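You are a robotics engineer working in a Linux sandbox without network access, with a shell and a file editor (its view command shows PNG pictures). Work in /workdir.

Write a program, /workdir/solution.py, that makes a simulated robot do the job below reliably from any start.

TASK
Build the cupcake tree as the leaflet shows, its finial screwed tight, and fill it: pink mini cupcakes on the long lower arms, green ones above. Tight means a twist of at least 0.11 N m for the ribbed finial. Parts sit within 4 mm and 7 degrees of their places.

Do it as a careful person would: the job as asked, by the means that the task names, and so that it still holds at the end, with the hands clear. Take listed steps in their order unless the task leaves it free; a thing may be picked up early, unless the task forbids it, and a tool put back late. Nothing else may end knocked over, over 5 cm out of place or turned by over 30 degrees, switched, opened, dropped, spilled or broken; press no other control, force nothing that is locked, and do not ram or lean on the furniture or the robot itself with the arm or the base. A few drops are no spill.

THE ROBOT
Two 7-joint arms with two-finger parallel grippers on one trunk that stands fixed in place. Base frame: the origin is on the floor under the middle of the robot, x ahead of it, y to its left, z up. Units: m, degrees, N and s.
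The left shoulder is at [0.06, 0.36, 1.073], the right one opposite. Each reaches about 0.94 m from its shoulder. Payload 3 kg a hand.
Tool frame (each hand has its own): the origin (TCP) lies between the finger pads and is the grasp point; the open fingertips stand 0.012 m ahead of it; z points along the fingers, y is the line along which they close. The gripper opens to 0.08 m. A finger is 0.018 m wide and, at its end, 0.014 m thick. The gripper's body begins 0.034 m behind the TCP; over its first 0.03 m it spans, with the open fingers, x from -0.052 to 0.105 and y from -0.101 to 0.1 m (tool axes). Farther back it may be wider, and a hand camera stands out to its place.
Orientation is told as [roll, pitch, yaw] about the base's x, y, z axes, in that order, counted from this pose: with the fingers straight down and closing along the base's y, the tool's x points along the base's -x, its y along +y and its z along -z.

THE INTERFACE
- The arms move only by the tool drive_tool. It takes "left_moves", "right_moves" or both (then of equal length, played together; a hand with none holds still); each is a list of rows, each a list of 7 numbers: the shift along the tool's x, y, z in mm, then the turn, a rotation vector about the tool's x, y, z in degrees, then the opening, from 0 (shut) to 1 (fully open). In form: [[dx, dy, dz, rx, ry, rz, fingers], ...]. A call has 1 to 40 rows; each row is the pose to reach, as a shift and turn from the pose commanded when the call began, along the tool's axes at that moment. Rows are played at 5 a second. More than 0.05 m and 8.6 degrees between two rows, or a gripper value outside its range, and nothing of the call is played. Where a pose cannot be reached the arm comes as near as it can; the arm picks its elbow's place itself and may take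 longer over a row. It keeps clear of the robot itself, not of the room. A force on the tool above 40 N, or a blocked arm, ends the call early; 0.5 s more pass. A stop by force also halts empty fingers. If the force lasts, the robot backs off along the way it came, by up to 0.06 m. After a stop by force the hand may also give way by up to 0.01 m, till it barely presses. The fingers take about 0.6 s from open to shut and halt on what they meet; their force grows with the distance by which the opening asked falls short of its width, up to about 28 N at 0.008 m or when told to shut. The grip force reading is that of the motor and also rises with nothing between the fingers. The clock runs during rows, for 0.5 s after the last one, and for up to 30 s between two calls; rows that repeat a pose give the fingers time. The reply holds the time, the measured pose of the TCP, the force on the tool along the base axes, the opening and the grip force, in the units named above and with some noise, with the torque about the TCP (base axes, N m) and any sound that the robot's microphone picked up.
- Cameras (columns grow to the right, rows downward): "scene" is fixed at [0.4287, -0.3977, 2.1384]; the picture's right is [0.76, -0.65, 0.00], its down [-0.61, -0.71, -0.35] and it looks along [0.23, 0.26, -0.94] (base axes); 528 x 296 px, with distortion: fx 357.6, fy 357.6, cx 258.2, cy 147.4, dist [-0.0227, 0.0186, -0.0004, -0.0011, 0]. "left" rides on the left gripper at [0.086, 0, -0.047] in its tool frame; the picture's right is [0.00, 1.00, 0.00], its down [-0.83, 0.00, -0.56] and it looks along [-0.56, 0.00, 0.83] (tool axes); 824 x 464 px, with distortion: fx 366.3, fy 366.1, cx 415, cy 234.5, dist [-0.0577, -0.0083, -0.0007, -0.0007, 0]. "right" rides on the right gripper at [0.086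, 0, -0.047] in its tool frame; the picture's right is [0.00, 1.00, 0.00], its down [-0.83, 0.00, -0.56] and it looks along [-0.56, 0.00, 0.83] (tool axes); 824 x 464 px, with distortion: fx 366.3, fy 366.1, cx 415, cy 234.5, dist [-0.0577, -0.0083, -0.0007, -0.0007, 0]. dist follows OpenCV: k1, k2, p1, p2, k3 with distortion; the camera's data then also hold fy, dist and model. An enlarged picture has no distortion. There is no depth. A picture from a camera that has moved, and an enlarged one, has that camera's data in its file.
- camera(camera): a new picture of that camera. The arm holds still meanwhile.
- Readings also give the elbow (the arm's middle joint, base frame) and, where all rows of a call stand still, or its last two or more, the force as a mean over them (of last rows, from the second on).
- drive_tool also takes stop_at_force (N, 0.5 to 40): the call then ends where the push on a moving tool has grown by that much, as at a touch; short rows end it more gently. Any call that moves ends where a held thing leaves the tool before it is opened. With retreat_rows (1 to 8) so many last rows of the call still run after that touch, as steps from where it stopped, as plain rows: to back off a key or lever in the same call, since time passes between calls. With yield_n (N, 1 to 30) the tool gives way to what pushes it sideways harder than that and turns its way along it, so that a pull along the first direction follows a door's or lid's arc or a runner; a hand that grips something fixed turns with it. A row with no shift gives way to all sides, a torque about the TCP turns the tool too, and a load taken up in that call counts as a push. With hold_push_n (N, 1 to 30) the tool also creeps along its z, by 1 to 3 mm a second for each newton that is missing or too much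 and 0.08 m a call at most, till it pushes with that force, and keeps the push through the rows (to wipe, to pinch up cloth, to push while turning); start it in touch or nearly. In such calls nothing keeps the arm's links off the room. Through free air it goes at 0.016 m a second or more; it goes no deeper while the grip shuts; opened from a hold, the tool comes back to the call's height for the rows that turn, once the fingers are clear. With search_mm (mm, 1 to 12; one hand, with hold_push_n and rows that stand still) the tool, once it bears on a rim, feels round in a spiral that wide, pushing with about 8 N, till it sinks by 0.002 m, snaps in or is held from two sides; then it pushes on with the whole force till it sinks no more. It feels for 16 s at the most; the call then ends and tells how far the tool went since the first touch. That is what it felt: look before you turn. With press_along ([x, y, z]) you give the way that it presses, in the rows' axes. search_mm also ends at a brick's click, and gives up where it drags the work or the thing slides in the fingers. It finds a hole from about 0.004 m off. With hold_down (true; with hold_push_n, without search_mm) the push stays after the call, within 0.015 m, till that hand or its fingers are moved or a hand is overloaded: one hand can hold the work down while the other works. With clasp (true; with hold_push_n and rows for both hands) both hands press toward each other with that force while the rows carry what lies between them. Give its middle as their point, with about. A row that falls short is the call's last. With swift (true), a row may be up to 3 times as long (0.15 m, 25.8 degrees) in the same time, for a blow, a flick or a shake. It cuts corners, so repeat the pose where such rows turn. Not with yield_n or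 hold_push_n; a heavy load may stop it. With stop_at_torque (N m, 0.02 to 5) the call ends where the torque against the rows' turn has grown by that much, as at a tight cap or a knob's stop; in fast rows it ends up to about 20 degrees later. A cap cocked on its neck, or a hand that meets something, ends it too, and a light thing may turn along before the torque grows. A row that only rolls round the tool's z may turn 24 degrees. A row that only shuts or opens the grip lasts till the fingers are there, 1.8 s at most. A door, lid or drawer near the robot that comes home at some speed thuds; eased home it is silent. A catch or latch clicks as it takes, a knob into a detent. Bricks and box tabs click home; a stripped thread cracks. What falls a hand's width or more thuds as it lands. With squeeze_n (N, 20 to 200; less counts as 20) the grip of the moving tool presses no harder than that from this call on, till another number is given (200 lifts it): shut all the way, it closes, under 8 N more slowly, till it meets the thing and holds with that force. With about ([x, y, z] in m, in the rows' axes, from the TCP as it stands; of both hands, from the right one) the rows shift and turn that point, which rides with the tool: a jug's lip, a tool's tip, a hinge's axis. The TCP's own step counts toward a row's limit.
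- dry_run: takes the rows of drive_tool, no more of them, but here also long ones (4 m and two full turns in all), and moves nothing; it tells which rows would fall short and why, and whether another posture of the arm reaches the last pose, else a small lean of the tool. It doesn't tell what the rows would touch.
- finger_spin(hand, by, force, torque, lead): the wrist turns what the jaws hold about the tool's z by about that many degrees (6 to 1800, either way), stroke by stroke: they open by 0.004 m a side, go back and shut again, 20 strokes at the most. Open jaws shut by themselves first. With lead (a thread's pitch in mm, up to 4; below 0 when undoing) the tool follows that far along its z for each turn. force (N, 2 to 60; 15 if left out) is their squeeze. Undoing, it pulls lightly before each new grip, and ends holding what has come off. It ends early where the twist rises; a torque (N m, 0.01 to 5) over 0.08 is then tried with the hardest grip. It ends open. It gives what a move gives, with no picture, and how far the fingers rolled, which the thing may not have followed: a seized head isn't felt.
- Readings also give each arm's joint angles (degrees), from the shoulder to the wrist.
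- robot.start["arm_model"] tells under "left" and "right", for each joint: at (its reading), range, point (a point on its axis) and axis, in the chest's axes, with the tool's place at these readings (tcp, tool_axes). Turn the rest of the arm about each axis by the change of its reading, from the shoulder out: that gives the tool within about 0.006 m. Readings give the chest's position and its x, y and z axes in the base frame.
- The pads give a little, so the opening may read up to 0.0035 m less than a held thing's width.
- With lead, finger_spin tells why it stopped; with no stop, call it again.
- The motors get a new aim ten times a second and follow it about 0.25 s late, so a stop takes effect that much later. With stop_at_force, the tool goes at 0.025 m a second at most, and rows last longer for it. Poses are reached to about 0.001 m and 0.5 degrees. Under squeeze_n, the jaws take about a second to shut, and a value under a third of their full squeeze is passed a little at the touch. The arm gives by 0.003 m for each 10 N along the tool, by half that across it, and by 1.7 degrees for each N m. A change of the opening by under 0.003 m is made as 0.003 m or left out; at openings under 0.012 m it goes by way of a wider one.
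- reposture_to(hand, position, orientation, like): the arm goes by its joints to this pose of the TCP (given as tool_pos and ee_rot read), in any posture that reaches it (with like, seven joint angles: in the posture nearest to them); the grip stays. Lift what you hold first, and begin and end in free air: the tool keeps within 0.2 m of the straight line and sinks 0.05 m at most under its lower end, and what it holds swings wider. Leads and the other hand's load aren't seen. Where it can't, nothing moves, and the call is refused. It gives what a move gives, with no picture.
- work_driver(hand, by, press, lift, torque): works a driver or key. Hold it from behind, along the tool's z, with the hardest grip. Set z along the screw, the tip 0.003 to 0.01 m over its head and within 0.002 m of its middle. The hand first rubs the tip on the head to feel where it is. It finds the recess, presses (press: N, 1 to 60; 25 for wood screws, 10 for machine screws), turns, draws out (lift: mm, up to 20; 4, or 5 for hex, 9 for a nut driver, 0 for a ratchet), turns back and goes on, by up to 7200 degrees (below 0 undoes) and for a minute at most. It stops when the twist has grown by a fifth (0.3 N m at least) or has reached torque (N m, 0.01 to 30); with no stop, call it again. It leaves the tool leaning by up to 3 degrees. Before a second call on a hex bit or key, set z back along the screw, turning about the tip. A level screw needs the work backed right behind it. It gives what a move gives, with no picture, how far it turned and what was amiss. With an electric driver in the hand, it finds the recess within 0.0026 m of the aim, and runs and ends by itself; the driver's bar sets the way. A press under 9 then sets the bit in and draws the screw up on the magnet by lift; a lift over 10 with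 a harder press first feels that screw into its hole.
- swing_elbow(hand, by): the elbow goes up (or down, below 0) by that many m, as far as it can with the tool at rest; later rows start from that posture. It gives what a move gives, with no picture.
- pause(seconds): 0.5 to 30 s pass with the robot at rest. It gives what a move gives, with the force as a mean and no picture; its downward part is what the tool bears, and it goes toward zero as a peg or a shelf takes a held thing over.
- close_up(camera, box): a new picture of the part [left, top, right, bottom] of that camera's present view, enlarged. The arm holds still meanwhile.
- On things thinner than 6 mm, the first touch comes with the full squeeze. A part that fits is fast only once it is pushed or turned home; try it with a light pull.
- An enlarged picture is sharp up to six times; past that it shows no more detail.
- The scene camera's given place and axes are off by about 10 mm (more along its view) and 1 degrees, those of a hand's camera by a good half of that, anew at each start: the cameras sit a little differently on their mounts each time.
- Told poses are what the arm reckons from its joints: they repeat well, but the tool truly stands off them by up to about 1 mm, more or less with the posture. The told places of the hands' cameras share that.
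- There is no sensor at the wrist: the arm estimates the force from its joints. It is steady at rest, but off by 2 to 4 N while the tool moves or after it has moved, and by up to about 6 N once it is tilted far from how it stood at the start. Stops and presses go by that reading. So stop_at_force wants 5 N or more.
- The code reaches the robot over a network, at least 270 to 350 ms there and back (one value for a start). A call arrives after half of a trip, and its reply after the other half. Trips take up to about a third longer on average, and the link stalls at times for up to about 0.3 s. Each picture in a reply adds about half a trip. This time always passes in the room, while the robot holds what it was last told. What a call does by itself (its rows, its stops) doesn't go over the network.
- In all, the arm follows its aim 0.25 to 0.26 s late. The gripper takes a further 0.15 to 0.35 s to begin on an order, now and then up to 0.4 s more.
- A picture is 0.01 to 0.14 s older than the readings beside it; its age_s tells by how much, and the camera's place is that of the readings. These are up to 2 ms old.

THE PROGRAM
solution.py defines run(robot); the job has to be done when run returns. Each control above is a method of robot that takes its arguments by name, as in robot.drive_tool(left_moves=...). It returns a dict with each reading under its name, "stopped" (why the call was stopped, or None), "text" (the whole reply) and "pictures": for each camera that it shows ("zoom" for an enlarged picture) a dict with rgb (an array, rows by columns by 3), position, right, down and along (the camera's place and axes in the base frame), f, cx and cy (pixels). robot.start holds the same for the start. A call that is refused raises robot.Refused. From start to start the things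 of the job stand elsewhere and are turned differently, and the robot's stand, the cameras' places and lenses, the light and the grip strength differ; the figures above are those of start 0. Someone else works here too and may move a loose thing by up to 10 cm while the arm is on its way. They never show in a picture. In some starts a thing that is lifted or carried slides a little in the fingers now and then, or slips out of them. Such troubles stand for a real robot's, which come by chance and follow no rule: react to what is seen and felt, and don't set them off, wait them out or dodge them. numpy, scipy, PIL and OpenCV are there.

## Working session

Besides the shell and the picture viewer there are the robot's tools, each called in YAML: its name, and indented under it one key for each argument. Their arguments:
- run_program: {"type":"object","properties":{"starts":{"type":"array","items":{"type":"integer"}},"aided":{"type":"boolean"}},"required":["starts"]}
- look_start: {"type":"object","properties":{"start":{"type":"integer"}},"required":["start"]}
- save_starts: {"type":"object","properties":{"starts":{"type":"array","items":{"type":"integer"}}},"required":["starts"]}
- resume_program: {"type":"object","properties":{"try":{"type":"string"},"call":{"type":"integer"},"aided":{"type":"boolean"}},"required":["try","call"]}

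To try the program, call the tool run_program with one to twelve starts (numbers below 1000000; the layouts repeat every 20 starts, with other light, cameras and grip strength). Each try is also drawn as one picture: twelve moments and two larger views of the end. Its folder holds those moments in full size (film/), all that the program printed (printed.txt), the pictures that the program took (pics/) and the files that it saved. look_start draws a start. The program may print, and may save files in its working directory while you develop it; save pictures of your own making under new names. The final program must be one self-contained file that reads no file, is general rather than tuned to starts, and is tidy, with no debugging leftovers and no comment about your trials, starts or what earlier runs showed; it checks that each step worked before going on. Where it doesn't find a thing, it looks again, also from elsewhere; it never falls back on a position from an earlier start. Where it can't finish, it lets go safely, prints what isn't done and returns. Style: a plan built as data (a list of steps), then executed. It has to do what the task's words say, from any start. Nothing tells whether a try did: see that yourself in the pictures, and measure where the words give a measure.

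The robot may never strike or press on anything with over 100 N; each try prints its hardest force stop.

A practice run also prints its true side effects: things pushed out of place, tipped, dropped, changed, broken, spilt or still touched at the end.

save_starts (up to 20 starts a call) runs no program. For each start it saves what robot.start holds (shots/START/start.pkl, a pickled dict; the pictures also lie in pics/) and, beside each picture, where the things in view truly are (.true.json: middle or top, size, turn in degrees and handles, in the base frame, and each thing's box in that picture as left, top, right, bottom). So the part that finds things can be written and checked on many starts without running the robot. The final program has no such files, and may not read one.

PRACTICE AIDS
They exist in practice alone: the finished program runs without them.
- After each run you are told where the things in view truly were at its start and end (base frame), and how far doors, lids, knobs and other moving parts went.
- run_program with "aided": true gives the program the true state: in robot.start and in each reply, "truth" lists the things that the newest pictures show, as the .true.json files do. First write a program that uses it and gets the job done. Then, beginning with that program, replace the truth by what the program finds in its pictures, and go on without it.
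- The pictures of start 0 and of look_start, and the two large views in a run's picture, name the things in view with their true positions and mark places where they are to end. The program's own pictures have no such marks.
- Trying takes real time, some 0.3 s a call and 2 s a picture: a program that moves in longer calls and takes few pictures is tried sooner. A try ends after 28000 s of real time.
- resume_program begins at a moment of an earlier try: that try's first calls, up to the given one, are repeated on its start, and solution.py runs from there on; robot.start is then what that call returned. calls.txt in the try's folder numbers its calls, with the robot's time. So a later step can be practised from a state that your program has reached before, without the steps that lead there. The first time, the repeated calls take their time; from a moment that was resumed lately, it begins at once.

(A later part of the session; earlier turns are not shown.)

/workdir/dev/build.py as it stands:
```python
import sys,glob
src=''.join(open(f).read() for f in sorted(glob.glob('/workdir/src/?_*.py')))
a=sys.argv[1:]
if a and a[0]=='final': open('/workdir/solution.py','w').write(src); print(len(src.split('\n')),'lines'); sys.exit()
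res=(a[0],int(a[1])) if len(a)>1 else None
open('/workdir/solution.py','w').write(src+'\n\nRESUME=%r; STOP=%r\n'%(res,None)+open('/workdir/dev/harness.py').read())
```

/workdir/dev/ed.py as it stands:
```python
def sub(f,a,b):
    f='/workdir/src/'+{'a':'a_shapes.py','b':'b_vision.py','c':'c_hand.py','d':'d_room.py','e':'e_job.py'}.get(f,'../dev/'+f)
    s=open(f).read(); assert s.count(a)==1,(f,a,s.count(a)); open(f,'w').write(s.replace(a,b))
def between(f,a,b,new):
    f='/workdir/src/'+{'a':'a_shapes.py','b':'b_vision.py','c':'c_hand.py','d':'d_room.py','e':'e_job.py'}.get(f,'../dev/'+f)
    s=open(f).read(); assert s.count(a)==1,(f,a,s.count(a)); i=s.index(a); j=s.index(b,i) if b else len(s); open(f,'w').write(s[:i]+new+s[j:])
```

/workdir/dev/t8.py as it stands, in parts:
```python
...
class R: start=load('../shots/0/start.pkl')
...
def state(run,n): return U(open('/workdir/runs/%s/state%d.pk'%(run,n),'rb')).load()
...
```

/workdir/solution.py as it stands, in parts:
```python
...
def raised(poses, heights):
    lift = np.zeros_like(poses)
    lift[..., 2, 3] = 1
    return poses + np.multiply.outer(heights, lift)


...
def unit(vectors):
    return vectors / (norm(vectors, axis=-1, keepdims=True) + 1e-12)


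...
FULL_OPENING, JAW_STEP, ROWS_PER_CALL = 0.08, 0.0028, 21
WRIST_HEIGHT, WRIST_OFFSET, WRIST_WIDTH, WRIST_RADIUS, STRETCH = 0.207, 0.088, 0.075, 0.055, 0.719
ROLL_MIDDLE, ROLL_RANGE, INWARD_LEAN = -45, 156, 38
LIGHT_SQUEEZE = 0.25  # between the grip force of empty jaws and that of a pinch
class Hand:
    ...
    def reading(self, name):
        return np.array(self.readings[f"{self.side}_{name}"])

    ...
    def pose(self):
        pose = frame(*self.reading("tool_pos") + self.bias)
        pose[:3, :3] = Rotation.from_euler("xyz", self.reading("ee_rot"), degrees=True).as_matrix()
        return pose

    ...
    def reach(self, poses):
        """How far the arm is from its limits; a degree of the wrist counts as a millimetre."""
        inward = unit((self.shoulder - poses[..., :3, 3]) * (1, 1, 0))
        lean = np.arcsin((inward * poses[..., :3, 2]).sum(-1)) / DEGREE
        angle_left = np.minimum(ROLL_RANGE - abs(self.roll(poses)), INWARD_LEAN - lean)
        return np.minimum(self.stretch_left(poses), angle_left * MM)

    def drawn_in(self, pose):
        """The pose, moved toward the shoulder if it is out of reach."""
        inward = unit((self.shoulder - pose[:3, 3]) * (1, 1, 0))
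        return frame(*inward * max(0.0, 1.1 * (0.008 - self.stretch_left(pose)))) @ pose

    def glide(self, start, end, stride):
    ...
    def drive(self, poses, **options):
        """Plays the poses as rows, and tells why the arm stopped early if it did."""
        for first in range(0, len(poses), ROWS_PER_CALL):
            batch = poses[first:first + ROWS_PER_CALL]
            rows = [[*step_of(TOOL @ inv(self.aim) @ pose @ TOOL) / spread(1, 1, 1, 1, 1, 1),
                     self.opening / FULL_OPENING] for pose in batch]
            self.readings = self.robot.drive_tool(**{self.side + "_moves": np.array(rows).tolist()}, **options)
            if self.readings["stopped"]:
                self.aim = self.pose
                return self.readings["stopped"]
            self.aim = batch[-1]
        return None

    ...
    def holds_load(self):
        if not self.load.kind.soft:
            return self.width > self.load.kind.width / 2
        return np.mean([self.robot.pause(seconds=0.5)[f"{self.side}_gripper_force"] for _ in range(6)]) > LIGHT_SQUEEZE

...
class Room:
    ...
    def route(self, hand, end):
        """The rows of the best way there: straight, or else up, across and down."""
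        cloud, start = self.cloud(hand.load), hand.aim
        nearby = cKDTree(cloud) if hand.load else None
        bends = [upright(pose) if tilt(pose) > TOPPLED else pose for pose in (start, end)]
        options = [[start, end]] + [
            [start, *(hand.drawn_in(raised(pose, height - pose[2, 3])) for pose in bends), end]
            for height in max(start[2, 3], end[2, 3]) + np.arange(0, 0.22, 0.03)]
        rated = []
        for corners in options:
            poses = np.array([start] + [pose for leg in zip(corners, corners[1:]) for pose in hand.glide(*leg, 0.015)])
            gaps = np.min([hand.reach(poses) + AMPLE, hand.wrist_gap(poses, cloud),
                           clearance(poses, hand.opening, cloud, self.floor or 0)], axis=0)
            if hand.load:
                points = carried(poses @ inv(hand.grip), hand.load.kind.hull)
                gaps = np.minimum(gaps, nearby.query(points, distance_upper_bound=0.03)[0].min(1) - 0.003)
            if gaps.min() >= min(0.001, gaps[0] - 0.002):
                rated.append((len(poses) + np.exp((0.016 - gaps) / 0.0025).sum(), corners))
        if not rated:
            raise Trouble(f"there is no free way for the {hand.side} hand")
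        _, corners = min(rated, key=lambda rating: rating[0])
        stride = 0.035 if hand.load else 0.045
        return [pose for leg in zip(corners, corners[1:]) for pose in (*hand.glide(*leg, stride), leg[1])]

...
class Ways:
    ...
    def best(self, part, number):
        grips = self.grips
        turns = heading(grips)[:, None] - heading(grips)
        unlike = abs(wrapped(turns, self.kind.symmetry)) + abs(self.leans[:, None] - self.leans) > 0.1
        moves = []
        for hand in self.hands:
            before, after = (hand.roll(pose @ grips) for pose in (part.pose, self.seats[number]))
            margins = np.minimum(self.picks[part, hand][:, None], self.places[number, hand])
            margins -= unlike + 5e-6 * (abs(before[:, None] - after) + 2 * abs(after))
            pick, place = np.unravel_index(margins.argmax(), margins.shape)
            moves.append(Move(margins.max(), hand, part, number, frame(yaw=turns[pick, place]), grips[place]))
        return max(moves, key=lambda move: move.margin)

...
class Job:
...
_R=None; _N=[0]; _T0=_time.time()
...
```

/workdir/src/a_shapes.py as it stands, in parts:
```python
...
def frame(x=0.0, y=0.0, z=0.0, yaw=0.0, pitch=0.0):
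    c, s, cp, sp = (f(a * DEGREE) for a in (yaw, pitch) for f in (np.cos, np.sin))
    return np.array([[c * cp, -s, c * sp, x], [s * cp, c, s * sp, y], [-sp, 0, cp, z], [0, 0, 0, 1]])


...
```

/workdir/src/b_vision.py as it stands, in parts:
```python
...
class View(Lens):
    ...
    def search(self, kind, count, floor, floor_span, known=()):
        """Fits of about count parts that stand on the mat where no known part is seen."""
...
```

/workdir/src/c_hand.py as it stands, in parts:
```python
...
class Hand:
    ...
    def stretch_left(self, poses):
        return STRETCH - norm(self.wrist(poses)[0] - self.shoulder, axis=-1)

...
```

```bash
cd /workdir; grep -v "truth new" runs/041_start17/log.txt | cut -c1-420
```

```text
== finial call 306 t 0
Note stand_up #306 finial [ 837. -371.  762.] tilt 86 heading 107
  pick right finial [ 843.24 -391.97  760.38] yaw -73 lean 76
  #308 finial e0.97 c1.00 moved [-3.9  0.8 -0.9  3.6 50.9 -2.3]  
  holds w 0.0460 f 0.1 J [ 14.  61. -21.  65.  10.  54.  71.]
Note stood #309 [ 837. -372.  766.] tilt 137
== finial call 307 t 616
Note stand_up #309 finial [ 837. -372.  766.] tilt 137 heading 104
  pick right finial [ 839.63 -387.18  781.85] yaw -79 lean 60
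  #311 finial e0.97 c1.00 moved [-0.1 -0.2  0.   0.  -0.   0. ]  
  #314 feel 8 N False off [-0.79 -0.22 -0.28] F [-0.1 -1.   0.1] J7 81 model 78
  holds w 0.0292 f 0.0 J [ 18.  62. -25.  65.   7.  54.  80.]
  #317 drive_tool F [-1.6, 0.1, -0.8] w 0.0 stopped in row 1 (right hand): the held thing left the tool; the commanded pose is now the measured one
  #317 follow failed: from [ 836. -371.  824.] hd -78 tilt 16 roll 123 [ 18.1  61.9 -25.3  64.9   7.   54.1  80.2] to [ 827. -439.  829.] hd 85 tilt 50 roll -46 at [ 836. -371.  825.] hd -78 tilt 16 roll 123 [ 18.1  61.8 -25.3  64.9   7.   54.2  80.2] 33 ['stopped in row 1 (right hand): the held thing left the tool; the commanded pose is now the measured one']
Setback: the right hand did not get where it should: stopped in row 1 (right hand): the held thing left the tool; the commanded pose is now the measured one
  #317 holds_load False
  survey floor 0.7497 17 [('pin', 654, -272, 749, 1), ('pin', 653, -421, 750, -149), ('pin', 654, -349, 749, -125), ('gre', 727, -422, 751, -180), ('gre', 728, -347, 751, -157), ('gre', 731, -274, 749, 2), ('fin', 824, -378, 750, 134)]
== finial call 322 t 648
  #326 hub e0.76 c0.84 moved [ 0.2  0.1  0.3  0.  -0.   0. ] err [-0.22  0.61 -0.92] yaw -0.4 (true tilt 0) 
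  pick right finial [ 823.86 -377.56  749.91] yaw 44 lean 0
  #328 finial e0.87 c0.97 moved [ 11.2  -5.3  -7.4 -86.6  55.7  87.1]  
  #329 finial e0.90 c0.97 moved [ 0.1 -0.1  0.   0.   0.1 -0. ]  
  holds w 0.0458 f 0.1 J [  0.  57.  -2.  66.   2.  57. -46.]
== finial call 327 t 662
Note stand_up #330 finial [ 833. -386.  765.] tilt 90 heading 98
  pick right finial [ 836.55 -407.39  764.39] yaw -82 lean 76
  #332 finial e0.72 c1.00 moved [ 0.1 -0.2  0.4  0.   0.3  0. ]  
  #337 feel 8 N False off [-0.33 -0.39  0.1 ] F [-1.3 -0.8  1.4] J7 78 model 80
  holds w 0.0283 f 33.9 J [ 19.  64. -30.  64.  16.  56.  78.]
  #341 feel 6 N False off [ 0.26 -0.5   0.11] F [-0.7  1.3  2.7] J7 55 model 90
  #346 finial e0.73 c1.00 moved [-0.2 -1.5 -0.1  0.  -0.  -0. ]  
Note stood #346 [ 803. -423.  772.] tilt 0
== finial call 345 t 709
  #348 hub e0.74 c0.84 moved [-0.1 -0.1 -0.2 -0.   0.1  0.2] err [-0.33  0.49 -1.09] yaw -0.2 (true tilt 0) 
  pick right finial [ 802.63 -422.97  749.62] yaw 15 lean 0
  #350 finial e0.75 c0.97 moved [-0.   0.  -0.2  0.1  0.1 -0. ]  
  #355 feel 8 N False off [ 0.04  0.05 -0.36] F [-0.7 -0.3  1.8] J7 -23 model -20
  holds w 0.0288 f 34.2 J [  2.  52.  -9.  75.   8.  53. -24.]
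  #358 finial held e0.90 c0.85 moved [ 0.1  0.3 -0.1 -0.2  0.2  0. ]  
  #360 finial held e0.94 c0.85 moved [-0.1  0.2 -0.  -0.3  0.3  0. ]  
  #362 feel 6 N False off [-0.1   0.27  0.9 ] F [-1.4  0.2  1.1] J7 -34 model -36
  #363 finger_spin F [-1.1, -0.2, 1.1] w 0.0446 fingers rolled: 1040.0 | strokes: 7
  #364 finger_spin F [-1.0, 0.2, 0.1] w 0.0446 fingers rolled: 900.0 | strokes: 6
  #365 finger_spin F [-1.0, 0.0, 0.8] w 0.0446 fingers rolled: 474.0 | strokes: 5 | stopped: the twist at the wrist rose to the torque asked for
  #368 finial e0.78 c0.78 moved [-0.5  0.4  0.4  0.   0.  -0. ]  
The tree is built and filled.
```

```bash
cd /workdir; cp -r src old/src_041; python3 dev/build.py
```

```text
(no output)
```

run_program:
  starts: [29,30,31,32,33,34]

```text
start 29: the program ran to its end; ended at 965 s after 421 calls; force stops 0; side effects: none; picture: runs/042_start29/film.png
truly, at the start (base frame, m): cupcake tree foot middle [0.795, -0.05, 0.77], turned -60.0 degrees; six-sided post middle [0.855, -0.21, 0.858], turned -90.0 degrees; arm hub middle [0.655, -0.19, 0.79], turned -90.0 degrees; long cup arm middle [0.71, 0.322, 0.778], turned 0.0 degrees; pink mini cupcake middle [0.655, -0.272, 0.774], turned -90.0 degrees; long cup arm middle [0.71, 0.214, 0.778], turned 0.0 degrees; pink mini cupcake middle [0.655, -0.347, 0.774], turned -90.0 degrees; long cup arm middle [0.71, 0.106, 0.778], turned 0.0 degrees; pink mini cupcake middle [0.655, -0.422, 0.774], turned -90.0 degrees; arm hub middle [0.743, -0.19, 0.79], turned -90.0 degrees; short cup arm middle [0.69, 0.268, 0.778], turned 0.0 degrees; green mini cupcake middle [0.73, -0.272, 0.774], turned -90.0 degrees; short cup arm middle [0.69, 0.16, 0.778], turned 0.0 degrees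; green mini cupcake middle [0.73, -0.347, 0.774], turned -90.0 degrees; short cup arm middle [0.69, 0.052, 0.778], turned 0.0 degrees; green mini cupcake middle [0.73, -0.422, 0.774], turned -90.0 degrees
truly, at the end (base frame, m): cupcake tree foot middle [0.752, -0.05, 0.77], turned -44.0 degrees; six-sided post middle [0.752, -0.05, 0.866], turned -46.0 degrees; arm hub middle [0.752, -0.05, 0.836], turned -45.0 degrees; long cup arm middle [0.772, 0.024, 0.873], turned 75.0 degrees; pink mini cupcake middle [0.831, -0.129, 0.91], turned -81.0 degrees; long cup arm middle [0.679, -0.069, 0.873], turned -165.0 degrees; pink mini cupcake middle [0.644, -0.079, 0.911], turned -66.0 degrees; long cup arm middle [0.805, -0.104, 0.873], turned -45.0 degrees; pink mini cupcake middle [0.781, 0.058, 0.911], turned -158.0 degrees; arm hub middle [0.752, -0.05, 0.916], turned -106.0 degrees; short cup arm middle [0.713, -0.01, 0.954], turned 134.0 degrees; green mini cupcake middle [0.733, -0.119, 0.991], turned -81.0 degrees; short cup arm middle [0.737, -0.103, 0.954], turned -106.0 degrees; green mini cupcake middle [0.702, 0.002, 0.992], turned -63.0 degrees; short cup arm middle [0.806, -0.036, 0.954], turned 14.0 degrees; green mini cupcake middle [0.822, -0.031, 0.992], turned -65.0 degrees
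calls 421 time 964.4 cpu 98 wall 1581

start 30: the program ran to its end; ended at 952 s after 398 calls; force stops 0; side effects: none; picture: runs/042_start30/film.png
truly, at the start (base frame, m): cupcake tree foot middle [0.795, -0.05, 0.77], turned -60.0 degrees; six-sided post middle [0.855, -0.21, 0.858], turned -90.0 degrees; arm hub middle [0.655, -0.19, 0.79], turned -90.0 degrees; long cup arm middle [0.71, 0.322, 0.778], turned 0.0 degrees; pink mini cupcake middle [0.655, -0.272, 0.774], turned -90.0 degrees; long cup arm middle [0.71, 0.214, 0.778], turned 0.0 degrees; pink mini cupcake middle [0.655, -0.347, 0.774], turned -90.0 degrees; long cup arm middle [0.71, 0.106, 0.778], turned 0.0 degrees; pink mini cupcake middle [0.655, -0.422, 0.774], turned -90.0 degrees; arm hub middle [0.743, -0.19, 0.79], turned -90.0 degrees; short cup arm middle [0.69, 0.268, 0.778], turned 0.0 degrees; green mini cupcake middle [0.73, -0.272, 0.774], turned -90.0 degrees; short cup arm middle [0.69, 0.16, 0.778], turned 0.0 degrees; green mini cupcake middle [0.73, -0.347, 0.774], turned -90.0 degrees; short cup arm middle [0.69, 0.052, 0.778], turned 0.0 degrees; green mini cupcake middle [0.73, -0.422, 0.774], turned -90.0 degrees
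truly, at the end (base frame, m): cupcake tree foot middle [0.752, -0.06, 0.77], turned -40.0 degrees; six-sided post middle [0.753, -0.06, 0.866], turned -101.0 degrees; arm hub middle [0.753, -0.06, 0.836], turned -41.0 degrees; long cup arm middle [0.681, -0.085, 0.873], turned -161.0 degrees; pink mini cupcake middle [0.647, -0.097, 0.911], turned -75.0 degrees; long cup arm middle [0.767, 0.015, 0.873], turned 79.0 degrees; pink mini cupcake middle [0.838, -0.132, 0.91], turned -91.0 degrees; long cup arm middle [0.81, -0.109, 0.873], turned -41.0 degrees; pink mini cupcake middle [0.773, 0.05, 0.911], turned -161.0 degrees; arm hub middle [0.753, -0.06, 0.916], turned -101.0 degrees; short cup arm middle [0.71, -0.023, 0.954], turned 139.0 degrees; green mini cupcake middle [0.74, -0.131, 0.991], turned -82.0 degrees; short cup arm middle [0.742, -0.115, 0.954], turned -101.0 degrees; green mini cupcake middle [0.82, -0.035, 0.992], turned -69.0 degrees; short cup arm middle [0.805, -0.041, 0.954], turned 19.0 degrees; green mini cupcake middle [0.698, -0.012, 0.991], turned -55.0 degrees
calls 398 time 952.3 cpu 113 wall 1586

start 31: the program ran to its end; ended at 159 s after 71 calls; force stops 0; side effects: none; picture: runs/042_start31/film.png
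truly, at the start (base frame, m): cupcake tree foot middle [0.795, -0.05, 0.77], turned -60.0 degrees; six-sided post middle [0.855, -0.21, 0.858], turned -90.0 degrees; arm hub middle [0.655, -0.19, 0.79], turned -90.0 degrees; long cup arm middle [0.71, 0.322, 0.778], turned 0.0 degrees; pink mini cupcake middle [0.655, -0.272, 0.774], turned -90.0 degrees; long cup arm middle [0.71, 0.214, 0.778], turned 0.0 degrees; pink mini cupcake middle [0.655, -0.347, 0.774], turned -90.0 degrees; long cup arm middle [0.71, 0.106, 0.778], turned 0.0 degrees; pink mini cupcake middle [0.655, -0.422, 0.774], turned -90.0 degrees; arm hub middle [0.743, -0.19, 0.79], turned -90.0 degrees; short cup arm middle [0.69, 0.268, 0.778], turned 0.0 degrees; green mini cupcake middle [0.73, -0.272, 0.774], turned -90.0 degrees; short cup arm middle [0.69, 0.16, 0.778], turned 0.0 degrees; green mini cupcake middle [0.73, -0.347, 0.774], turned -90.0 degrees; short cup arm middle [0.69, 0.052, 0.778], turned 0.0 degrees; green mini cupcake middle [0.73, -0.422, 0.774], turned -90.0 degrees
truly, at the end (base frame, m): cupcake tree foot middle [0.751, -0.061, 0.77], turned -40.0 degrees; six-sided post middle [0.855, -0.21, 0.858], turned -92.0 degrees; arm hub middle [0.655, -0.19, 0.79], turned -90.0 degrees; long cup arm middle [0.71, 0.322, 0.778], turned 0.0 degrees; pink mini cupcake middle [0.655, -0.272, 0.774], turned -90.0 degrees; long cup arm middle [0.71, 0.214, 0.778], turned 0.0 degrees; pink mini cupcake middle [0.655, -0.347, 0.774], turned -90.0 degrees; long cup arm middle [0.71, 0.106, 0.778], turned 0.0 degrees; pink mini cupcake middle [0.655, -0.422, 0.774], turned -90.0 degrees; arm hub middle [0.743, -0.19, 0.79], turned -90.0 degrees; short cup arm middle [0.69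, 0.268, 0.778], turned 0.0 degrees; green mini cupcake middle [0.73, -0.272, 0.774], turned -90.0 degrees; short cup arm middle [0.69, 0.16, 0.778], turned 0.0 degrees; green mini cupcake middle [0.73, -0.347, 0.774], turned -90.0 degrees; short cup arm middle [0.69, 0.052, 0.778], turned 0.0 degrees; green mini cupcake middle [0.73, -0.422, 0.774], turned -90.0 degrees
Setback: the right hand did not get where it should: stopped in row 5 (right hand): the held thing left the tool; the commanded pose is now the measured one
Setback: the right hand did not get where it should: out of reach
Setback: the right hand did not get where it should: out of reach
Setback: the right hand did not get where it should: out of reach
Setback: the right hand did not get where it should: out of reach
Not done: post, lower hub, long arms, upper hub, short arms, finial, pink cupcakes, green cupcakes
calls 71 time 158.9 cpu 44 wall 258

start 32: the program ran to its end; ended at 941 s after 404 calls; force stops 0; side effects: none; picture: runs/042_start32/film.png
truly, at the start (base frame, m): cupcake tree foot middle [0.795, -0.05, 0.77], turned -60.0 degrees; six-sided post middle [0.855, -0.21, 0.858], turned -90.0 degrees; arm hub middle [0.655, -0.19, 0.79], turned -90.0 degrees; long cup arm middle [0.71, 0.322, 0.778], turned 0.0 degrees; pink mini cupcake middle [0.655, -0.272, 0.774], turned -90.0 degrees; long cup arm middle [0.71, 0.214, 0.778], turned 0.0 degrees; pink mini cupcake middle [0.655, -0.347, 0.774], turned -90.0 degrees; long cup arm middle [0.71, 0.106, 0.778], turned 0.0 degrees; pink mini cupcake middle [0.655, -0.422, 0.774], turned -90.0 degrees; arm hub middle [0.743, -0.19, 0.79], turned -90.0 degrees; short cup arm middle [0.69, 0.268, 0.778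], turned 0.0 degrees; green mini cupcake middle [0.73, -0.272, 0.774], turned -90.0 degrees; short cup arm middle [0.69, 0.16, 0.778], turned 0.0 degrees; green mini cupcake middle [0.73, -0.347, 0.774], turned -90.0 degrees; short cup arm middle [0.69, 0.052, 0.778], turned 0.0 degrees; green mini cupcake middle [0.73, -0.422, 0.774], turned -90.0 degrees
truly, at the end (base frame, m): cupcake tree foot middle [0.751, -0.061, 0.77], turned -40.0 degrees; six-sided post middle [0.751, -0.061, 0.866], turned -42.0 degrees; arm hub middle [0.751, -0.061, 0.836], turned -42.0 degrees; long cup arm middle [0.767, 0.013, 0.873], turned 78.0 degrees; pink mini cupcake middle [0.775, 0.048, 0.911], turned -176.0 degrees; long cup arm middle [0.679, -0.085, 0.873], turned -162.0 degrees; pink mini cupcake middle [0.834, -0.136, 0.91], turned -81.0 degrees; long cup arm middle [0.807, -0.113, 0.873], turned -42.0 degrees; pink mini cupcake middle [0.645, -0.095, 0.911], turned -58.0 degrees; arm hub middle [0.751, -0.061, 0.916], turned -102.0 degrees; short cup arm middle [0.71, -0.024, 0.954], turned 138.0 degrees; green mini cupcake middle [0.82, -0.039, 0.991], turned -77.0 degrees; short cup arm middle [0.74, -0.116, 0.954], turned -102.0 degrees; green mini cupcake middle [0.698, -0.012, 0.991], turned -65.0 degrees; short cup arm middle [0.804, -0.044, 0.954], turned 18.0 degrees; green mini cupcake middle [0.737, -0.131, 0.991], turned -70.0 degrees
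calls 404 time 940.5 cpu 101 wall 1585

start 33: the program ran to its end; ended at 925 s after 406 calls; force stops 0; side effects: none; picture: runs/042_start33/film.png
truly, at the start (base frame, m): cupcake tree foot middle [0.795, -0.05, 0.77], turned -60.0 degrees; six-sided post middle [0.855, -0.21, 0.858], turned -90.0 degrees; arm hub middle [0.655, -0.19, 0.79], turned -90.0 degrees; long cup arm middle [0.71, 0.322, 0.778], turned 0.0 degrees; pink mini cupcake middle [0.655, -0.272, 0.774], turned -90.0 degrees; long cup arm middle [0.71, 0.214, 0.778], turned 0.0 degrees; pink mini cupcake middle [0.655, -0.347, 0.774], turned -90.0 degrees; long cup arm middle [0.71, 0.106, 0.778], turned 0.0 degrees; pink mini cupcake middle [0.655, -0.422, 0.774], turned -90.0 degrees; arm hub middle [0.743, -0.19, 0.79], turned -90.0 degrees; short cup arm middle [0.69, 0.268, 0.778], turned 0.0 degrees; green mini cupcake middle [0.73, -0.272, 0.774], turned -90.0 degrees; short cup arm middle [0.69, 0.16, 0.778], turned 0.0 degrees; green mini cupcake middle [0.73, -0.347, 0.774], turned -90.0 degrees; short cup arm middle [0.69, 0.052, 0.778], turned 0.0 degrees; green mini cupcake middle [0.73, -0.422, 0.774], turned -90.0 degrees
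truly, at the end (base frame, m): cupcake tree foot middle [0.752, -0.05, 0.77], turned -44.0 degrees; six-sided post middle [0.751, -0.05, 0.866], turned -45.0 degrees; arm hub middle [0.752, -0.049, 0.836], turned -45.0 degrees; long cup arm middle [0.679, -0.07, 0.873], turned -165.0 degrees; pink mini cupcake middle [0.831, -0.127, 0.91], turned -86.0 degrees; long cup arm middle [0.771, 0.024, 0.873], turned 75.0 degrees; pink mini cupcake middle [0.644, -0.08, 0.911], turned -67.0 degrees; long cup arm middle [0.806, -0.103, 0.873], turned -45.0 degrees; pink mini cupcake middle [0.78, 0.058, 0.911], turned -156.0 degrees; arm hub middle [0.752, -0.05, 0.916], turned -104.0 degrees; short cup arm middle [0.711, -0.011, 0.954], turned 136.0 degrees; green mini cupcake middle [0.821, -0.029, 0.991], turned -75.0 degrees; short cup arm middle [0.738, -0.104, 0.954], turned -104.0 degrees; green mini cupcake middle [0.7, 0.0, 0.992], turned -62.0 degrees; short cup arm middle [0.805, -0.034, 0.954], turned 16.0 degrees; green mini cupcake middle [0.736, -0.119, 0.991], turned -69.0 degrees
calls 406 time 924.4 cpu 98 wall 1556

start 34: the program ran to its end; ended at 991 s after 418 calls; force stops 0; side effects: none; picture: runs/042_start34/film.png
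truly, at the start (base frame, m): cupcake tree foot middle [0.795, -0.05, 0.77], turned -60.0 degrees; six-sided post middle [0.855, -0.21, 0.858], turned -90.0 degrees; arm hub middle [0.655, -0.19, 0.79], turned -90.0 degrees; long cup arm middle [0.71, 0.322, 0.778], turned 0.0 degrees; pink mini cupcake middle [0.655, -0.272, 0.774], turned -90.0 degrees; long cup arm middle [0.71, 0.214, 0.778], turned 0.0 degrees; pink mini cupcake middle [0.655, -0.347, 0.774], turned -90.0 degrees; long cup arm middle [0.71, 0.106, 0.778], turned 0.0 degrees; pink mini cupcake middle [0.655, -0.422, 0.774], turned -90.0 degrees; arm hub middle [0.743, -0.19, 0.79], turned -90.0 degrees; short cup arm middle [0.69, 0.268, 0.778], turned 0.0 degrees; green mini cupcake middle [0.73, -0.272, 0.774], turned -90.0 degrees; short cup arm middle [0.69, 0.16, 0.778], turned 0.0 degrees; green mini cupcake middle [0.73, -0.347, 0.774], turned -90.0 degrees; short cup arm middle [0.69, 0.052, 0.778], turned 0.0 degrees; green mini cupcake middle [0.73, -0.422, 0.774], turned -90.0 degrees
truly, at the end (base frame, m): cupcake tree foot middle [0.752, -0.05, 0.77], turned -44.0 degrees; six-sided post middle [0.752, -0.049, 0.866], turned -45.0 degrees; arm hub middle [0.752, -0.049, 0.836], turned -45.0 degrees; long cup arm middle [0.772, 0.024, 0.873], turned 75.0 degrees; pink mini cupcake middle [0.832, -0.128, 0.91], turned -85.0 degrees; long cup arm middle [0.679, -0.069, 0.873], turned -165.0 degrees; pink mini cupcake middle [0.782, 0.058, 0.911], turned -165.0 degrees; long cup arm middle [0.806, -0.103, 0.873], turned -45.0 degrees; pink mini cupcake middle [0.644, -0.079, 0.911], turned -57.0 degrees; arm hub middle [0.752, -0.049, 0.916], turned -105.0 degrees; short cup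 arm middle [0.713, -0.009, 0.954], turned 135.0 degrees; green mini cupcake middle [0.701, 0.002, 0.991], turned -69.0 degrees; short cup arm middle [0.737, -0.103, 0.954], turned -105.0 degrees; green mini cupcake middle [0.822, -0.03, 0.991], turned -69.0 degrees; short cup arm middle [0.806, -0.035, 0.954], turned 15.0 degrees; green mini cupcake middle [0.733, -0.117, 0.991], turned -65.0 degrees
Setback: the post does not sit in the right hand as it should
calls 418 time 991.1 cpu 105 wall 1620
```

```bash
cd /workdir; grep -v "truth new" runs/042_start31/log.txt | tail -n +30 | cut -c1-520; echo; grep -B6 -A14 Setback runs/042_start34/log.txt | cut -c1-200
```

```text
  survey floor 0.7505 17 [('foo', 794, -52, 750, -166), ('hub', 654, -191, 751, 150), ('hub', 742, -191, 751, -90), ('pin', 655, -273, 750, 157), ('pin', 655, -350, 750, -84), ('pin', 655, -423, 751, 108), ('gre', 728, -424, 750, -90), ('gre', 732, -274, 750, -115), ('gre', 732, -351, 750, 97), ('lon', 651, 214, 781, 0), ('lon', 653, 322, 780, 0), ('lon', 655, 105, 780, 0), ('sho', 653, 268, 780, 0), ('sho', 653, 158, 781, 2), ('sho', 655, 50, 781, 1), ('pos', 854, -211, 754, -89), ('fin', 799, -311, 750, 76)]
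== foot call 37 t 82
  #41 foot e0.70 c1.00 moved [ -1.1  -1.1  -0.6  -0.   -0.  -13.8]  
  pick right foot [795.09 -50.27 749.85] yaw 10 lean -8
  #43 foot e0.76 c1.00 moved [-0.   0.   0.2  0.1 -0.7 -0.1]  
  #47 feel 8 N False off [-0.85 -0.4  -0.15] F [ 0.8 -1.3  1.5] J7 21 model 13
  holds w 0.0375 f 20.1 J [ 15.  65.  14.  60. -17.  50.  21.]
  #54 foot e0.78 c1.00 moved [ 0.1 -0.4  0.3  0.  -0.7 -0.3]  
== post call 53 t 129
  #56 foot e0.80 c1.00 moved [-0.4  0.2 -0.2  0.7  0.1  0.1]  
  pick right post [ 853.61 -211.16  753.85] yaw 61 lean -8
  #58 post e0.86 c0.60 moved [-1.4 -0.7  0.1  0.1  0.1 -1. ]  
  #62 feel 8 N False off [-0.29 -1.08 -1.58] F [ 0.9 -0.9 -0.8] J7 -44 model -50
  #64 drive_tool F [0.8, 0.3, -2.1] w 0.0 stopped in row 5 (right hand): the held thing left the tool; the commanded pose is now the measured one
  #64 follow failed: from [ 855. -212.  935.] hd 60 tilt 8 roll -5 [ -4.1  61.1  28.1  49.2 -19.7  68.6 -44.5] to [ 855. -211.  991.] hd 60 tilt 8 roll -5 at [ 855. -211.  990.] hd 60 tilt 8 roll -5 [ -2.7  59.6  28.1  43.2 -18.7  75.4 -45.1] 5 ['stopped in row 5 (right hand): the held thing left the tool; the commanded pose is now the measured one']
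Setback: the right hand did not get where it should: stopped in row 5 (right hand): the held thing left the tool; the commanded pose is now the measured one
  #64 holds_load False
  #67 follow failed: from [ 853. -211. 1045.] hd 60 tilt 8 roll -5 [  2.4  63.8  25.8  25.6 -17.2  86.9 -47.1] to [ 660. -220. 1050.] hd 0 tilt 12 roll 58 at [ 835. -212. 1046.] hd 54 tilt 6 roll 2 [  7.3  72.4  32.4   7.3 -27.5  97.4 -41.7] 10 []
Setback: the right hand did not get where it should: out of reach
  #68 follow failed: from [ 835. -212. 1046.] hd 54 tilt 6 roll 2 [  7.3  72.4  32.4   7.3 -27.5  97.4 -41.7] to [ 660. -220. 1050.] hd 0 tilt 12 roll 58 at [ 834. -212. 1047.] hd 53 tilt 5 roll 3 [  7.6  73.2  37.    6.  -32.2  98.  -40.8] 9 []
Setback: the right hand did not get where it should: out of reach
  #69 follow failed: from [ 834. -212. 1047.] hd 53 tilt 5 roll 3 [  7.6  73.2  37.    6.  -32.2  98.  -40.8] to [ 660. -220. 1050.] hd 0 tilt 12 roll 58 at [ 832. -211. 1047.] hd 52 tilt 5 roll 4 [  7.3  73.2  41.7   6.3 -37.1  98.5 -40. ] 9 []
Setback: the right hand did not get where it should: out of reach
  #70 follow failed: from [ 832. -211. 1047.] hd 52 tilt 5 roll 4 [  7.3  73.2  41.7   6.3 -37.1  98.5 -40. ] to [ 660. -220. 1050.] hd 0 tilt 12 roll 58 at [ 830. -212. 1047.] hd 51 tilt 5 roll 5 [  7.2  73.3  46.2   6.2 -41.8  99.2 -38.8] 9 []
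Setback: the right hand did not get where it should: out of reach
  #71 follow failed: from [ 830. -212. 1047.] hd 51 tilt 5 roll 5 [  7.2  73.3  46.2   6.2 -41.8  99.2 -38.8] to [ 420. -450. 1073.] hd 0 tilt 0 roll 31 at [ 830. -212. 1048.] hd 51 tilt 4 roll 5 [  7.4  73.3  46.    5.9 -41.7  99.4 -38.9] 12 []
The hands could not be drawn back: the right hand did not get where it should: out of reach
Not done: post, lower hub, long arms, upper hub, short arms, finial, pink cupcakes, green cupcakes

  #57 foot e0.79 c1.00 moved [ 0.1 -0.4 -0.2  0.4  0.2  0.1]  
  pick right post [ 854.42 -210.99  754.26] yaw 60 lean -8
  #59 post e0.81 c0.76 moved [-0.8 -0.4  0.3  0.2  0.1  0.6]  
  #64 feel 8 N False off [ 0.07  0.09 -0.74] F [2.2 1.7 1.4] J7 -45 model -49
  holds w 0.0088 f 0.0 J [ -1.  60.  25.  40. -16.  77. -46.]
  #67 post held e0.33 c0.35 moved [  0.1   0.4 -10.4  -0.    6.1  -0. ]  BAD
Setback: the post does not sit in the right hand as it should
  #67 holds_load True
  #68 drive_tool F [1.1, -1.4, 0.3] w 0.0 stopped in row 1 (right hand): the held thing left the tool; the commanded pose is now the measured one
  #68 follow failed: from [ 856. -210.  992.] hd 60 tilt 8 roll -4 [ -0.6  60.5  25.   39.9 -16.4  77.2 -45.7] to [ 855. -210.  978.] hd 60 tilt 8 roll -4 at [ 856. -210.  989.] hd 60 tilt 7 roll -4 [
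  #70 drive_tool F [0.7, -0.7, 1.9] w 0.0 stopped in row 2 (right hand): the force on the tool changed by as much as was asked; the commanded pose now l
  #70 feel 6 N True off [ 0.1 -0.4 38.6] F [ 0.7 -0.7  1.9] J7 -46 model -49
  survey floor 0.7510 17 [('hub', 655, -191, 751, -90), ('hub', 742, -191, 751, 30), ('pin', 655, -273, 750, 115), ('pin', 655, -423, 750, 51), ('pin', 656, -349, 751, 40), ('gre', 729, -423, 752, -17
== post call 75 t 169
  #79 foot e0.77 c1.00 moved [-0.1  0.1  0.3  0.1  0.1 -0.1]  
  pick right post [ 853.49 -210.85  755.76] yaw 59 lean -8
  #81 post e0.80 c0.76 moved [-1.3 -0.9 -0.1 -0.1  0.1  0.8]  
  #86 feel 8 N False off [-0.97  0.84 -0.28] F [1.2 0.3 1.6] J7 -44 model -49
  holds w 0.0158 f 21.0 J [ -2.  58.  25.  44. -16.  75. -45.]
  #89 post held e0.79 c0.76 moved [ 0.1  1.2  0.1 -0.2  0.2  0. ]  
  #91 foot e0.83 c1.00 moved [-0.4  0.1 -0.9 -0.1  0.2 -2.7]  
```

View /workdir/runs/042_start31/film.png

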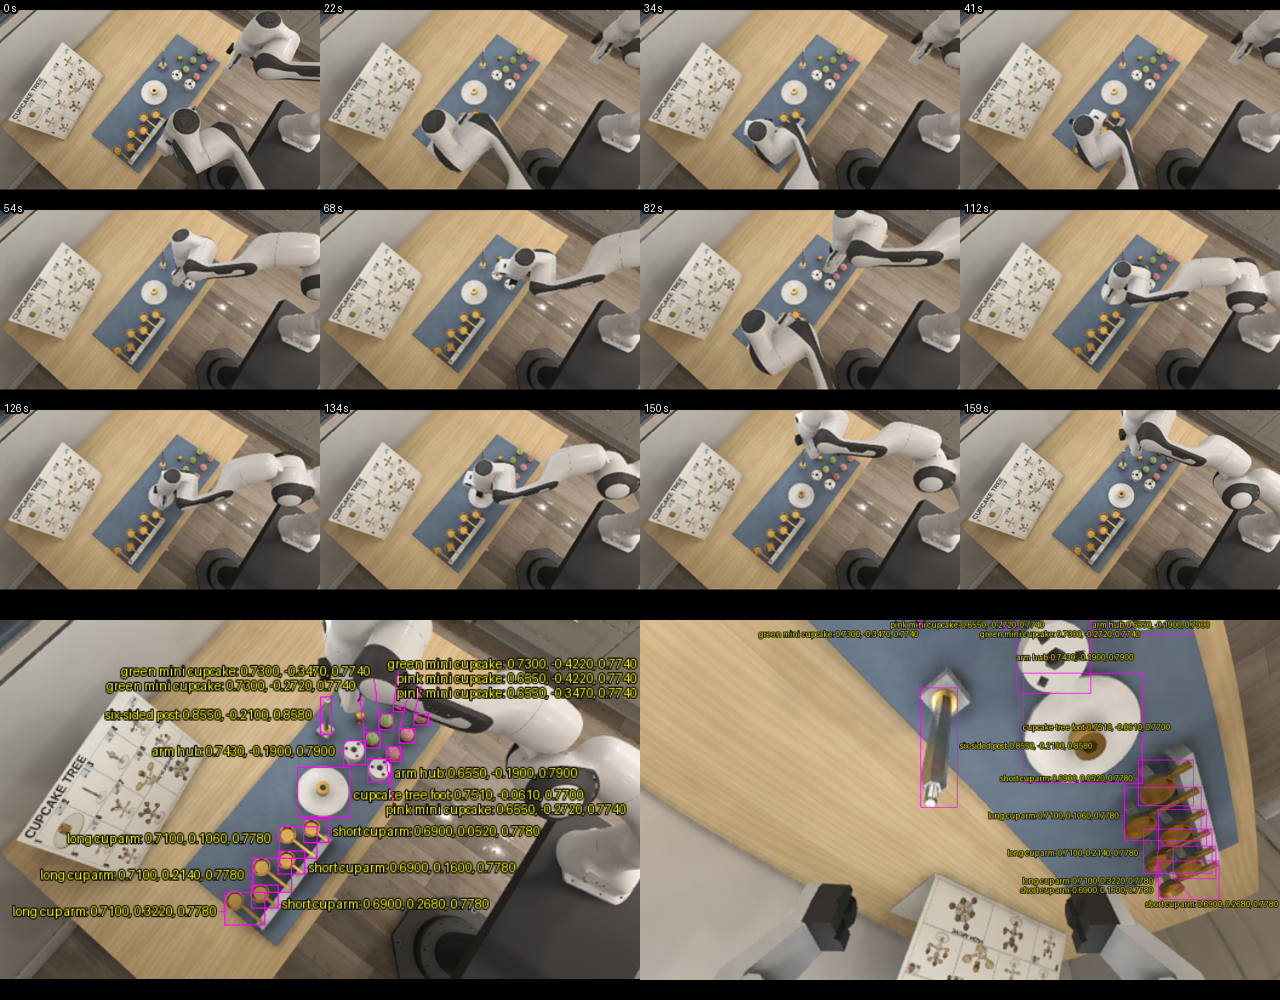

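```bash
cd /workdir; for d in runs/0[0-2]* runs/042*; do f=$d/log.txt; [ -f $f ] || f=$d/printed.txt; python3 - "$f" "$d" <<'E'
import sys,re
L=open(sys.argv[1]).read().split('\n'); step=''; out=[]; n=0
for i,l in enumerate(L):
    if l.startswith('=='): step=l[3:].split(' call')[0]; n+=1
    if l.startswith('Setback') and ('left the tool' in l or 'does not sit' in l or 'lost' in l or 'slid' in l): out.append('%d:%s:%s'%(n,step,re.sub(r'the (right|left) hand did not get where it should: ','',l[9:])[:28]))
    m=re.search(r'held e\S+ c\S+ moved \[(.*?)\]',l)
    if m:
        v=[abs(float(x)) for x in m.group(1).split()]
        if max(v[:3])>3.5 or v[4]>9: out.append('%d:%s:slide%s'%(n,step,[round(x) for x in (v[0],v[2],v[4])]))
if n>=10 or out: print(sys.argv[2][5:],n,out[:5])
E
done 2>/dev/null | cut -c1-260
```

```text
013_start2 18 ['13:pink cupcakes:slide[4, 4, 1]', '16:green cupcakes:slide[4, 3, 1]']
015_start10 18 ['15:pink cupcakes:slide[3, 4, 2]']
015_start11 15 []
015_start12 19 []
015_start13 15 []
020_start11 18 ['11:finial:slide[2, 6, 2]']
020_start13 20 []
020_start15 19 []
020_start16 18 []
020_start18 9 ['8:short arms:slide[16, 15, 10]', '8:short arms:the short arm does not sit i', '8:short arms:slide[6, 22, 11]', '8:short arms:the short arm does not sit i', '8:short arms:slide[6, 22, 11]']
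020_start19 21 ['6:long arms:stopped in row 5 (left hand)']
020_start20 18 []
020_start21 19 ['2:post:slide[2, 4, 0]']
020_start22 21 ['5:long arms:stopped in row 5 (left hand)', '12:finial:stopped in row 5 (right hand']
022_start17 10 ['9:short arms:stopped in row 6 (left hand)', '10:short arms:slide[0, 13, 5]', '10:short arms:slide[1, 16, 3]', '10:short arms:slide[18, 15, 26]']
022_start18 21 ['6:long arms:stopped in row 4 (left hand)', '13:short arms:slide[9, 4, 7]', '13:short arms:the short arm does not sit i', '13:short arms:slide[3, 5, 2]', '16:short arms:the short arm does not sit i']
023_start17 9 ['1:short arms:slide[0, 9, 7]', '1:short arms:slide[2, 8, 6]', '1:short arms:slide[7, 17, 48]', '4:finial:slide[12, 6, 36]', '5:finial:slide[0, 16, 36]']
024_start17 21 ['6:long arms:stopped in row 5 (left hand)', '10:short arms:stopped in row 5 (right hand', '14:finial:slide[10, 7, 36]', '14:finial:slide[14, 4, 38]']
024_start18 19 ['12:finial:slide[8, 10, 40]']
024_start3 18 ['11:finial:slide[14, 2, 35]', '11:finial:slide[16, 2, 35]']
024_start5 13 ['9:short arms:slide[4, 4, 4]', '9:short arms:slide[9, 12, 24]', '9:short arms:slide[0, 2, 9]', '9:short arms:slide[1, 13, 1]', '9:short arms:slide[1, 13, 1]']
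024_start7 18 ['2:post:slide[3, 5, 2]', '11:finial:slide[10, 7, 33]', '11:finial:slide[13, 4, 33]']
024_start9 18 ['11:finial:slide[13, 4, 36]', '11:finial:slide[15, 2, 38]', '18:green cupcakes:slide[4, 2, 4]']
027_start25 0 ['0::the green cupcake has slid t', '0::the green cupcake does not s']
027_start28 0 ['0::the pink cupcake does not si', '0::stopped in row 5 (right hand', '0::the pink cupcake does not si', '0::the pink cupcake does not si']
042_start29 18 []
042_start30 18 []
042_start31 2 ['2:post:stopped in row 5 (right hand']
042_start32 18 []
042_start33 18 []
042_start34 19 ['2:post:slide[0, 10, 6]', '2:post:the post does not sit in the']
```

```bash
cd /workdir/dev; cat > t34.py <<'E'
from t8 import *
job=state('042_start31',53); L,R=job.hands
def left(j4): return 719.4-np.sqrt(326.6**2+392.8**2+2*326.6*392.8*np.cos(np.radians(j4-26.8)))
for z,j4 in((.935,49.2),(.99,43.2),(1.045,25.6)): print(z,R.stretch_left(frame(.855,-.211,z,60,-8))*1e3,left(j4))
print(R.robot.start['right_joint angles'], R.robot.start['arm_model']['right'].keys() if isinstance(R.robot.start['arm_model']['right'],dict) else type(R.robot.start['arm_model']['right']))
print(str(R.robot.start['arm_model']['right'])[:900])
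E
python3 t34.py; cd ..; grep -h "holds w" runs/042*/log.txt | python3 -c "
import sys,re,numpy as np
J=np.array([[float(x) for x in re.search(r'J \[(.*)\]',l).group(1).split()] for l in sys.stdin]); print(np.quantile(J,[0,.05,.5,.95,1],axis=0).round())"
```

```text
0.935 13.770651644510412 13.583727387710837
0.99 7.031962665142832 7.292379430605024
1.045 -3.8406038615902416 0.039111132181346875
[6.6, -21.5, 7.4, 137.1, 3.0, 64.4, 12.2] dict_keys(['at', 'range', 'point', 'axis', 'slides', 'tcp', 'tool_axes'])
{'at': [6.6, -21.53, 7.4, 137.06, 3.03, 64.42, 12.16], 'range': [[-164.0, 164.0], [-99.0, 99.0], [-164.0, 164.0], [6.0, 174.0], [-164.0, 164.0], [-33.0, 179.0], [-209.0, 119.0]], 'point': [[0.06, -0.36, 0.0], [0.06, -0.36, 0.0], [-0.0552, -0.3733, 0.294], [0.0192, -0.354, 0.324], [0.3915, -0.2692, 0.2319], [0.3915, -0.2692, 0.2319], [0.4773, -0.2506, 0.1248]], 'axis': [[0.0, 0.0, 1.0], [-0.115, 0.9934, 0.0], [-0.3646, -0.0422, 0.9302], [-0.2331, 0.9713, -0.0473], [0.881, 0.1903, -0.4331], [-0.211, 0.9775, 0.0003], [-0.0015, 0.0, -1.0]], 'slides': [False, False, False, False, False, False, False], 'tcp': [0.4772, -0.2506, 0.0248], 'tool_axes': [[-1.0, -0.0003, 0.0015], [-0.0003, 1.0, 0.0], [-0.0015, 0.0, -1.0]]}
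[[-135.  -58.   -3.   40.  -63.   21. -191.]
 [-119.  -43.    1.   46.  -60.   24. -174.]
 [  -5.   44.   22.   93.  -18.   50.  -44.]
 [  19.   69.  131.  118.   36.   75.   38.]
 [  22.   71.  141.  128.   48.   77.   53.]]
```

```bash
cd /workdir/dev; python3 - <<'E'
from ed import *
sub('c','''    def drawn_in(self, pose):
        """The pose, moved toward the shoulder if it is out of reach."""
        inward = unit((self.shoulder - pose[:3, 3]) * (1, 1, 0))
        return frame(*inward * max(0.0, 1.1 * (0.008 - self.stretch_left(pose)))) @ pose
''','''    def drawn_in(self, pose, slack):
        """The pose, moved toward the shoulder if it leaves the arm less slack than that."""
        inward = unit((self.shoulder - pose[:3, 3]) * (1, 1, 0))
        return frame(*inward * max(0.0, 1.1 * (slack - self.stretch_left(pose)))) @ pose

    def bend_elbow(self):
        """Rows cannot draw back an arm whose elbow has gone through straight, so it goes by its joints."""
        joints = self.reading("joint angles")
        if joints[3] < STRAIGHT_ELBOW:
            joints[3] = 2 * STRAIGHT_ELBOW
            place = self.drawn_in(self.pose, 0.025)[:3, 3] - self.bias
            self.readings = self.robot.reposture_to(hand=self.side, position=place.tolist(), like=joints.tolist(),
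                                                    orientation=self.reading("ee_rot").tolist())
            self.aim = self.pose
''')
sub('c','batch = poses[first:first + ROWS_PER_CALL]','batch = [self.drawn_in(pose, 0.0015) for pose in poses[first:first + ROWS_PER_CALL]]')
sub('c','ROLL_MIDDLE, ROLL_RANGE, INWARD_LEAN = -45, 156, 38','ROLL_MIDDLE, ROLL_RANGE, INWARD_LEAN, STRAIGHT_ELBOW = -45, 156, 38, 27')
sub('d','hand.drawn_in(raised(pose, height - pose[2, 3]))','hand.drawn_in(raised(pose, height - pose[2, 3]), 0.008)')
sub('e','''        for hand in self.hands:
            if hand.load and hand.holds_load():''','''        for hand in self.hands:
            hand.bend_elbow()
            if hand.load and hand.holds_load():''')
E
cd ..; python3 dev/build.py 042_start31 53; cat >> solution.py <<'E'

STOP=2
_em=Job.empty_hands
def _e(j):
    h=j.hands[1]; Job.empty_hands=_em
    h.readings=_R.pause(seconds=0.5); h.aim=h.pose; h.opening=0.036; print('Note',h.reading('joint angles'),h.pose[:3,3]*1e3)
    _em(j); print('Note',h.reading('joint angles'),h.pose[:3,3]*1e3)
Job.empty_hands=_e
E
```

```text
(no output)
```

resume_program:
  try: "042_start31"
  call: 68

```text
start 31: the program ran to its end; ended at 196 s after 23 calls; force stops 0; side effects: none; picture: runs/043_start31/film.png
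truly, at the start (base frame, m): cupcake tree foot middle [0.795, -0.05, 0.77], turned -60.0 degrees; six-sided post middle [0.855, -0.21, 0.858], turned -90.0 degrees; arm hub middle [0.655, -0.19, 0.79], turned -90.0 degrees; long cup arm middle [0.71, 0.322, 0.778], turned 0.0 degrees; pink mini cupcake middle [0.655, -0.272, 0.774], turned -90.0 degrees; long cup arm middle [0.71, 0.214, 0.778], turned 0.0 degrees; pink mini cupcake middle [0.655, -0.347, 0.774], turned -90.0 degrees; long cup arm middle [0.71, 0.106, 0.778], turned 0.0 degrees; pink mini cupcake middle [0.655, -0.422, 0.774], turned -90.0 degrees; arm hub middle [0.743, -0.19, 0.79], turned -90.0 degrees; short cup arm middle [0.69, 0.268, 0.778], turned 0.0 degrees; green mini cupcake middle [0.73, -0.272, 0.774], turned -90.0 degrees; short cup arm middle [0.69, 0.16, 0.778], turned 0.0 degrees; green mini cupcake middle [0.73, -0.347, 0.774], turned -90.0 degrees; short cup arm middle [0.69, 0.052, 0.778], turned 0.0 degrees; green mini cupcake middle [0.73, -0.422, 0.774], turned -90.0 degrees
truly, at the end (base frame, m): cupcake tree foot middle [0.751, -0.061, 0.77], turned -40.0 degrees; six-sided post middle [0.751, -0.06, 0.866], turned -40.0 degrees; arm hub middle [0.655, -0.19, 0.79], turned -90.0 degrees; long cup arm middle [0.71, 0.322, 0.778], turned 0.0 degrees; pink mini cupcake middle [0.655, -0.272, 0.774], turned -90.0 degrees; long cup arm middle [0.71, 0.214, 0.778], turned 0.0 degrees; pink mini cupcake middle [0.655, -0.347, 0.774], turned -90.0 degrees; long cup arm middle [0.71, 0.106, 0.778], turned 0.0 degrees; pink mini cupcake middle [0.655, -0.422, 0.774], turned -90.0 degrees; arm hub middle [0.743, -0.19, 0.79], turned -90.0 degrees; short cup arm middle [0.69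, 0.268, 0.778], turned 0.0 degrees; green mini cupcake middle [0.73, -0.272, 0.774], turned -90.0 degrees; short cup arm middle [0.69, 0.16, 0.778], turned 0.0 degrees; green mini cupcake middle [0.73, -0.347, 0.774], turned -90.0 degrees; short cup arm middle [0.69, 0.052, 0.778], turned 0.0 degrees; green mini cupcake middle [0.73, -0.422, 0.774], turned -90.0 degrees
Note [  7.6  73.1  36.9   6.  -32.2  98.  -40.8] [ 833.72 -211.46 1046.74]
Note [-12.8  50.8  42.7  56.6 -28.9  78.2 -31.2] [ 819.02 -214.66 1046.84]
calls 76 time 196.2 cpu 3 wall 223
```

```bash
cd /workdir; python3 dev/build.py 042_start31 53; echo 'STOP=2' >> solution.py
```

```text
(no output)
```

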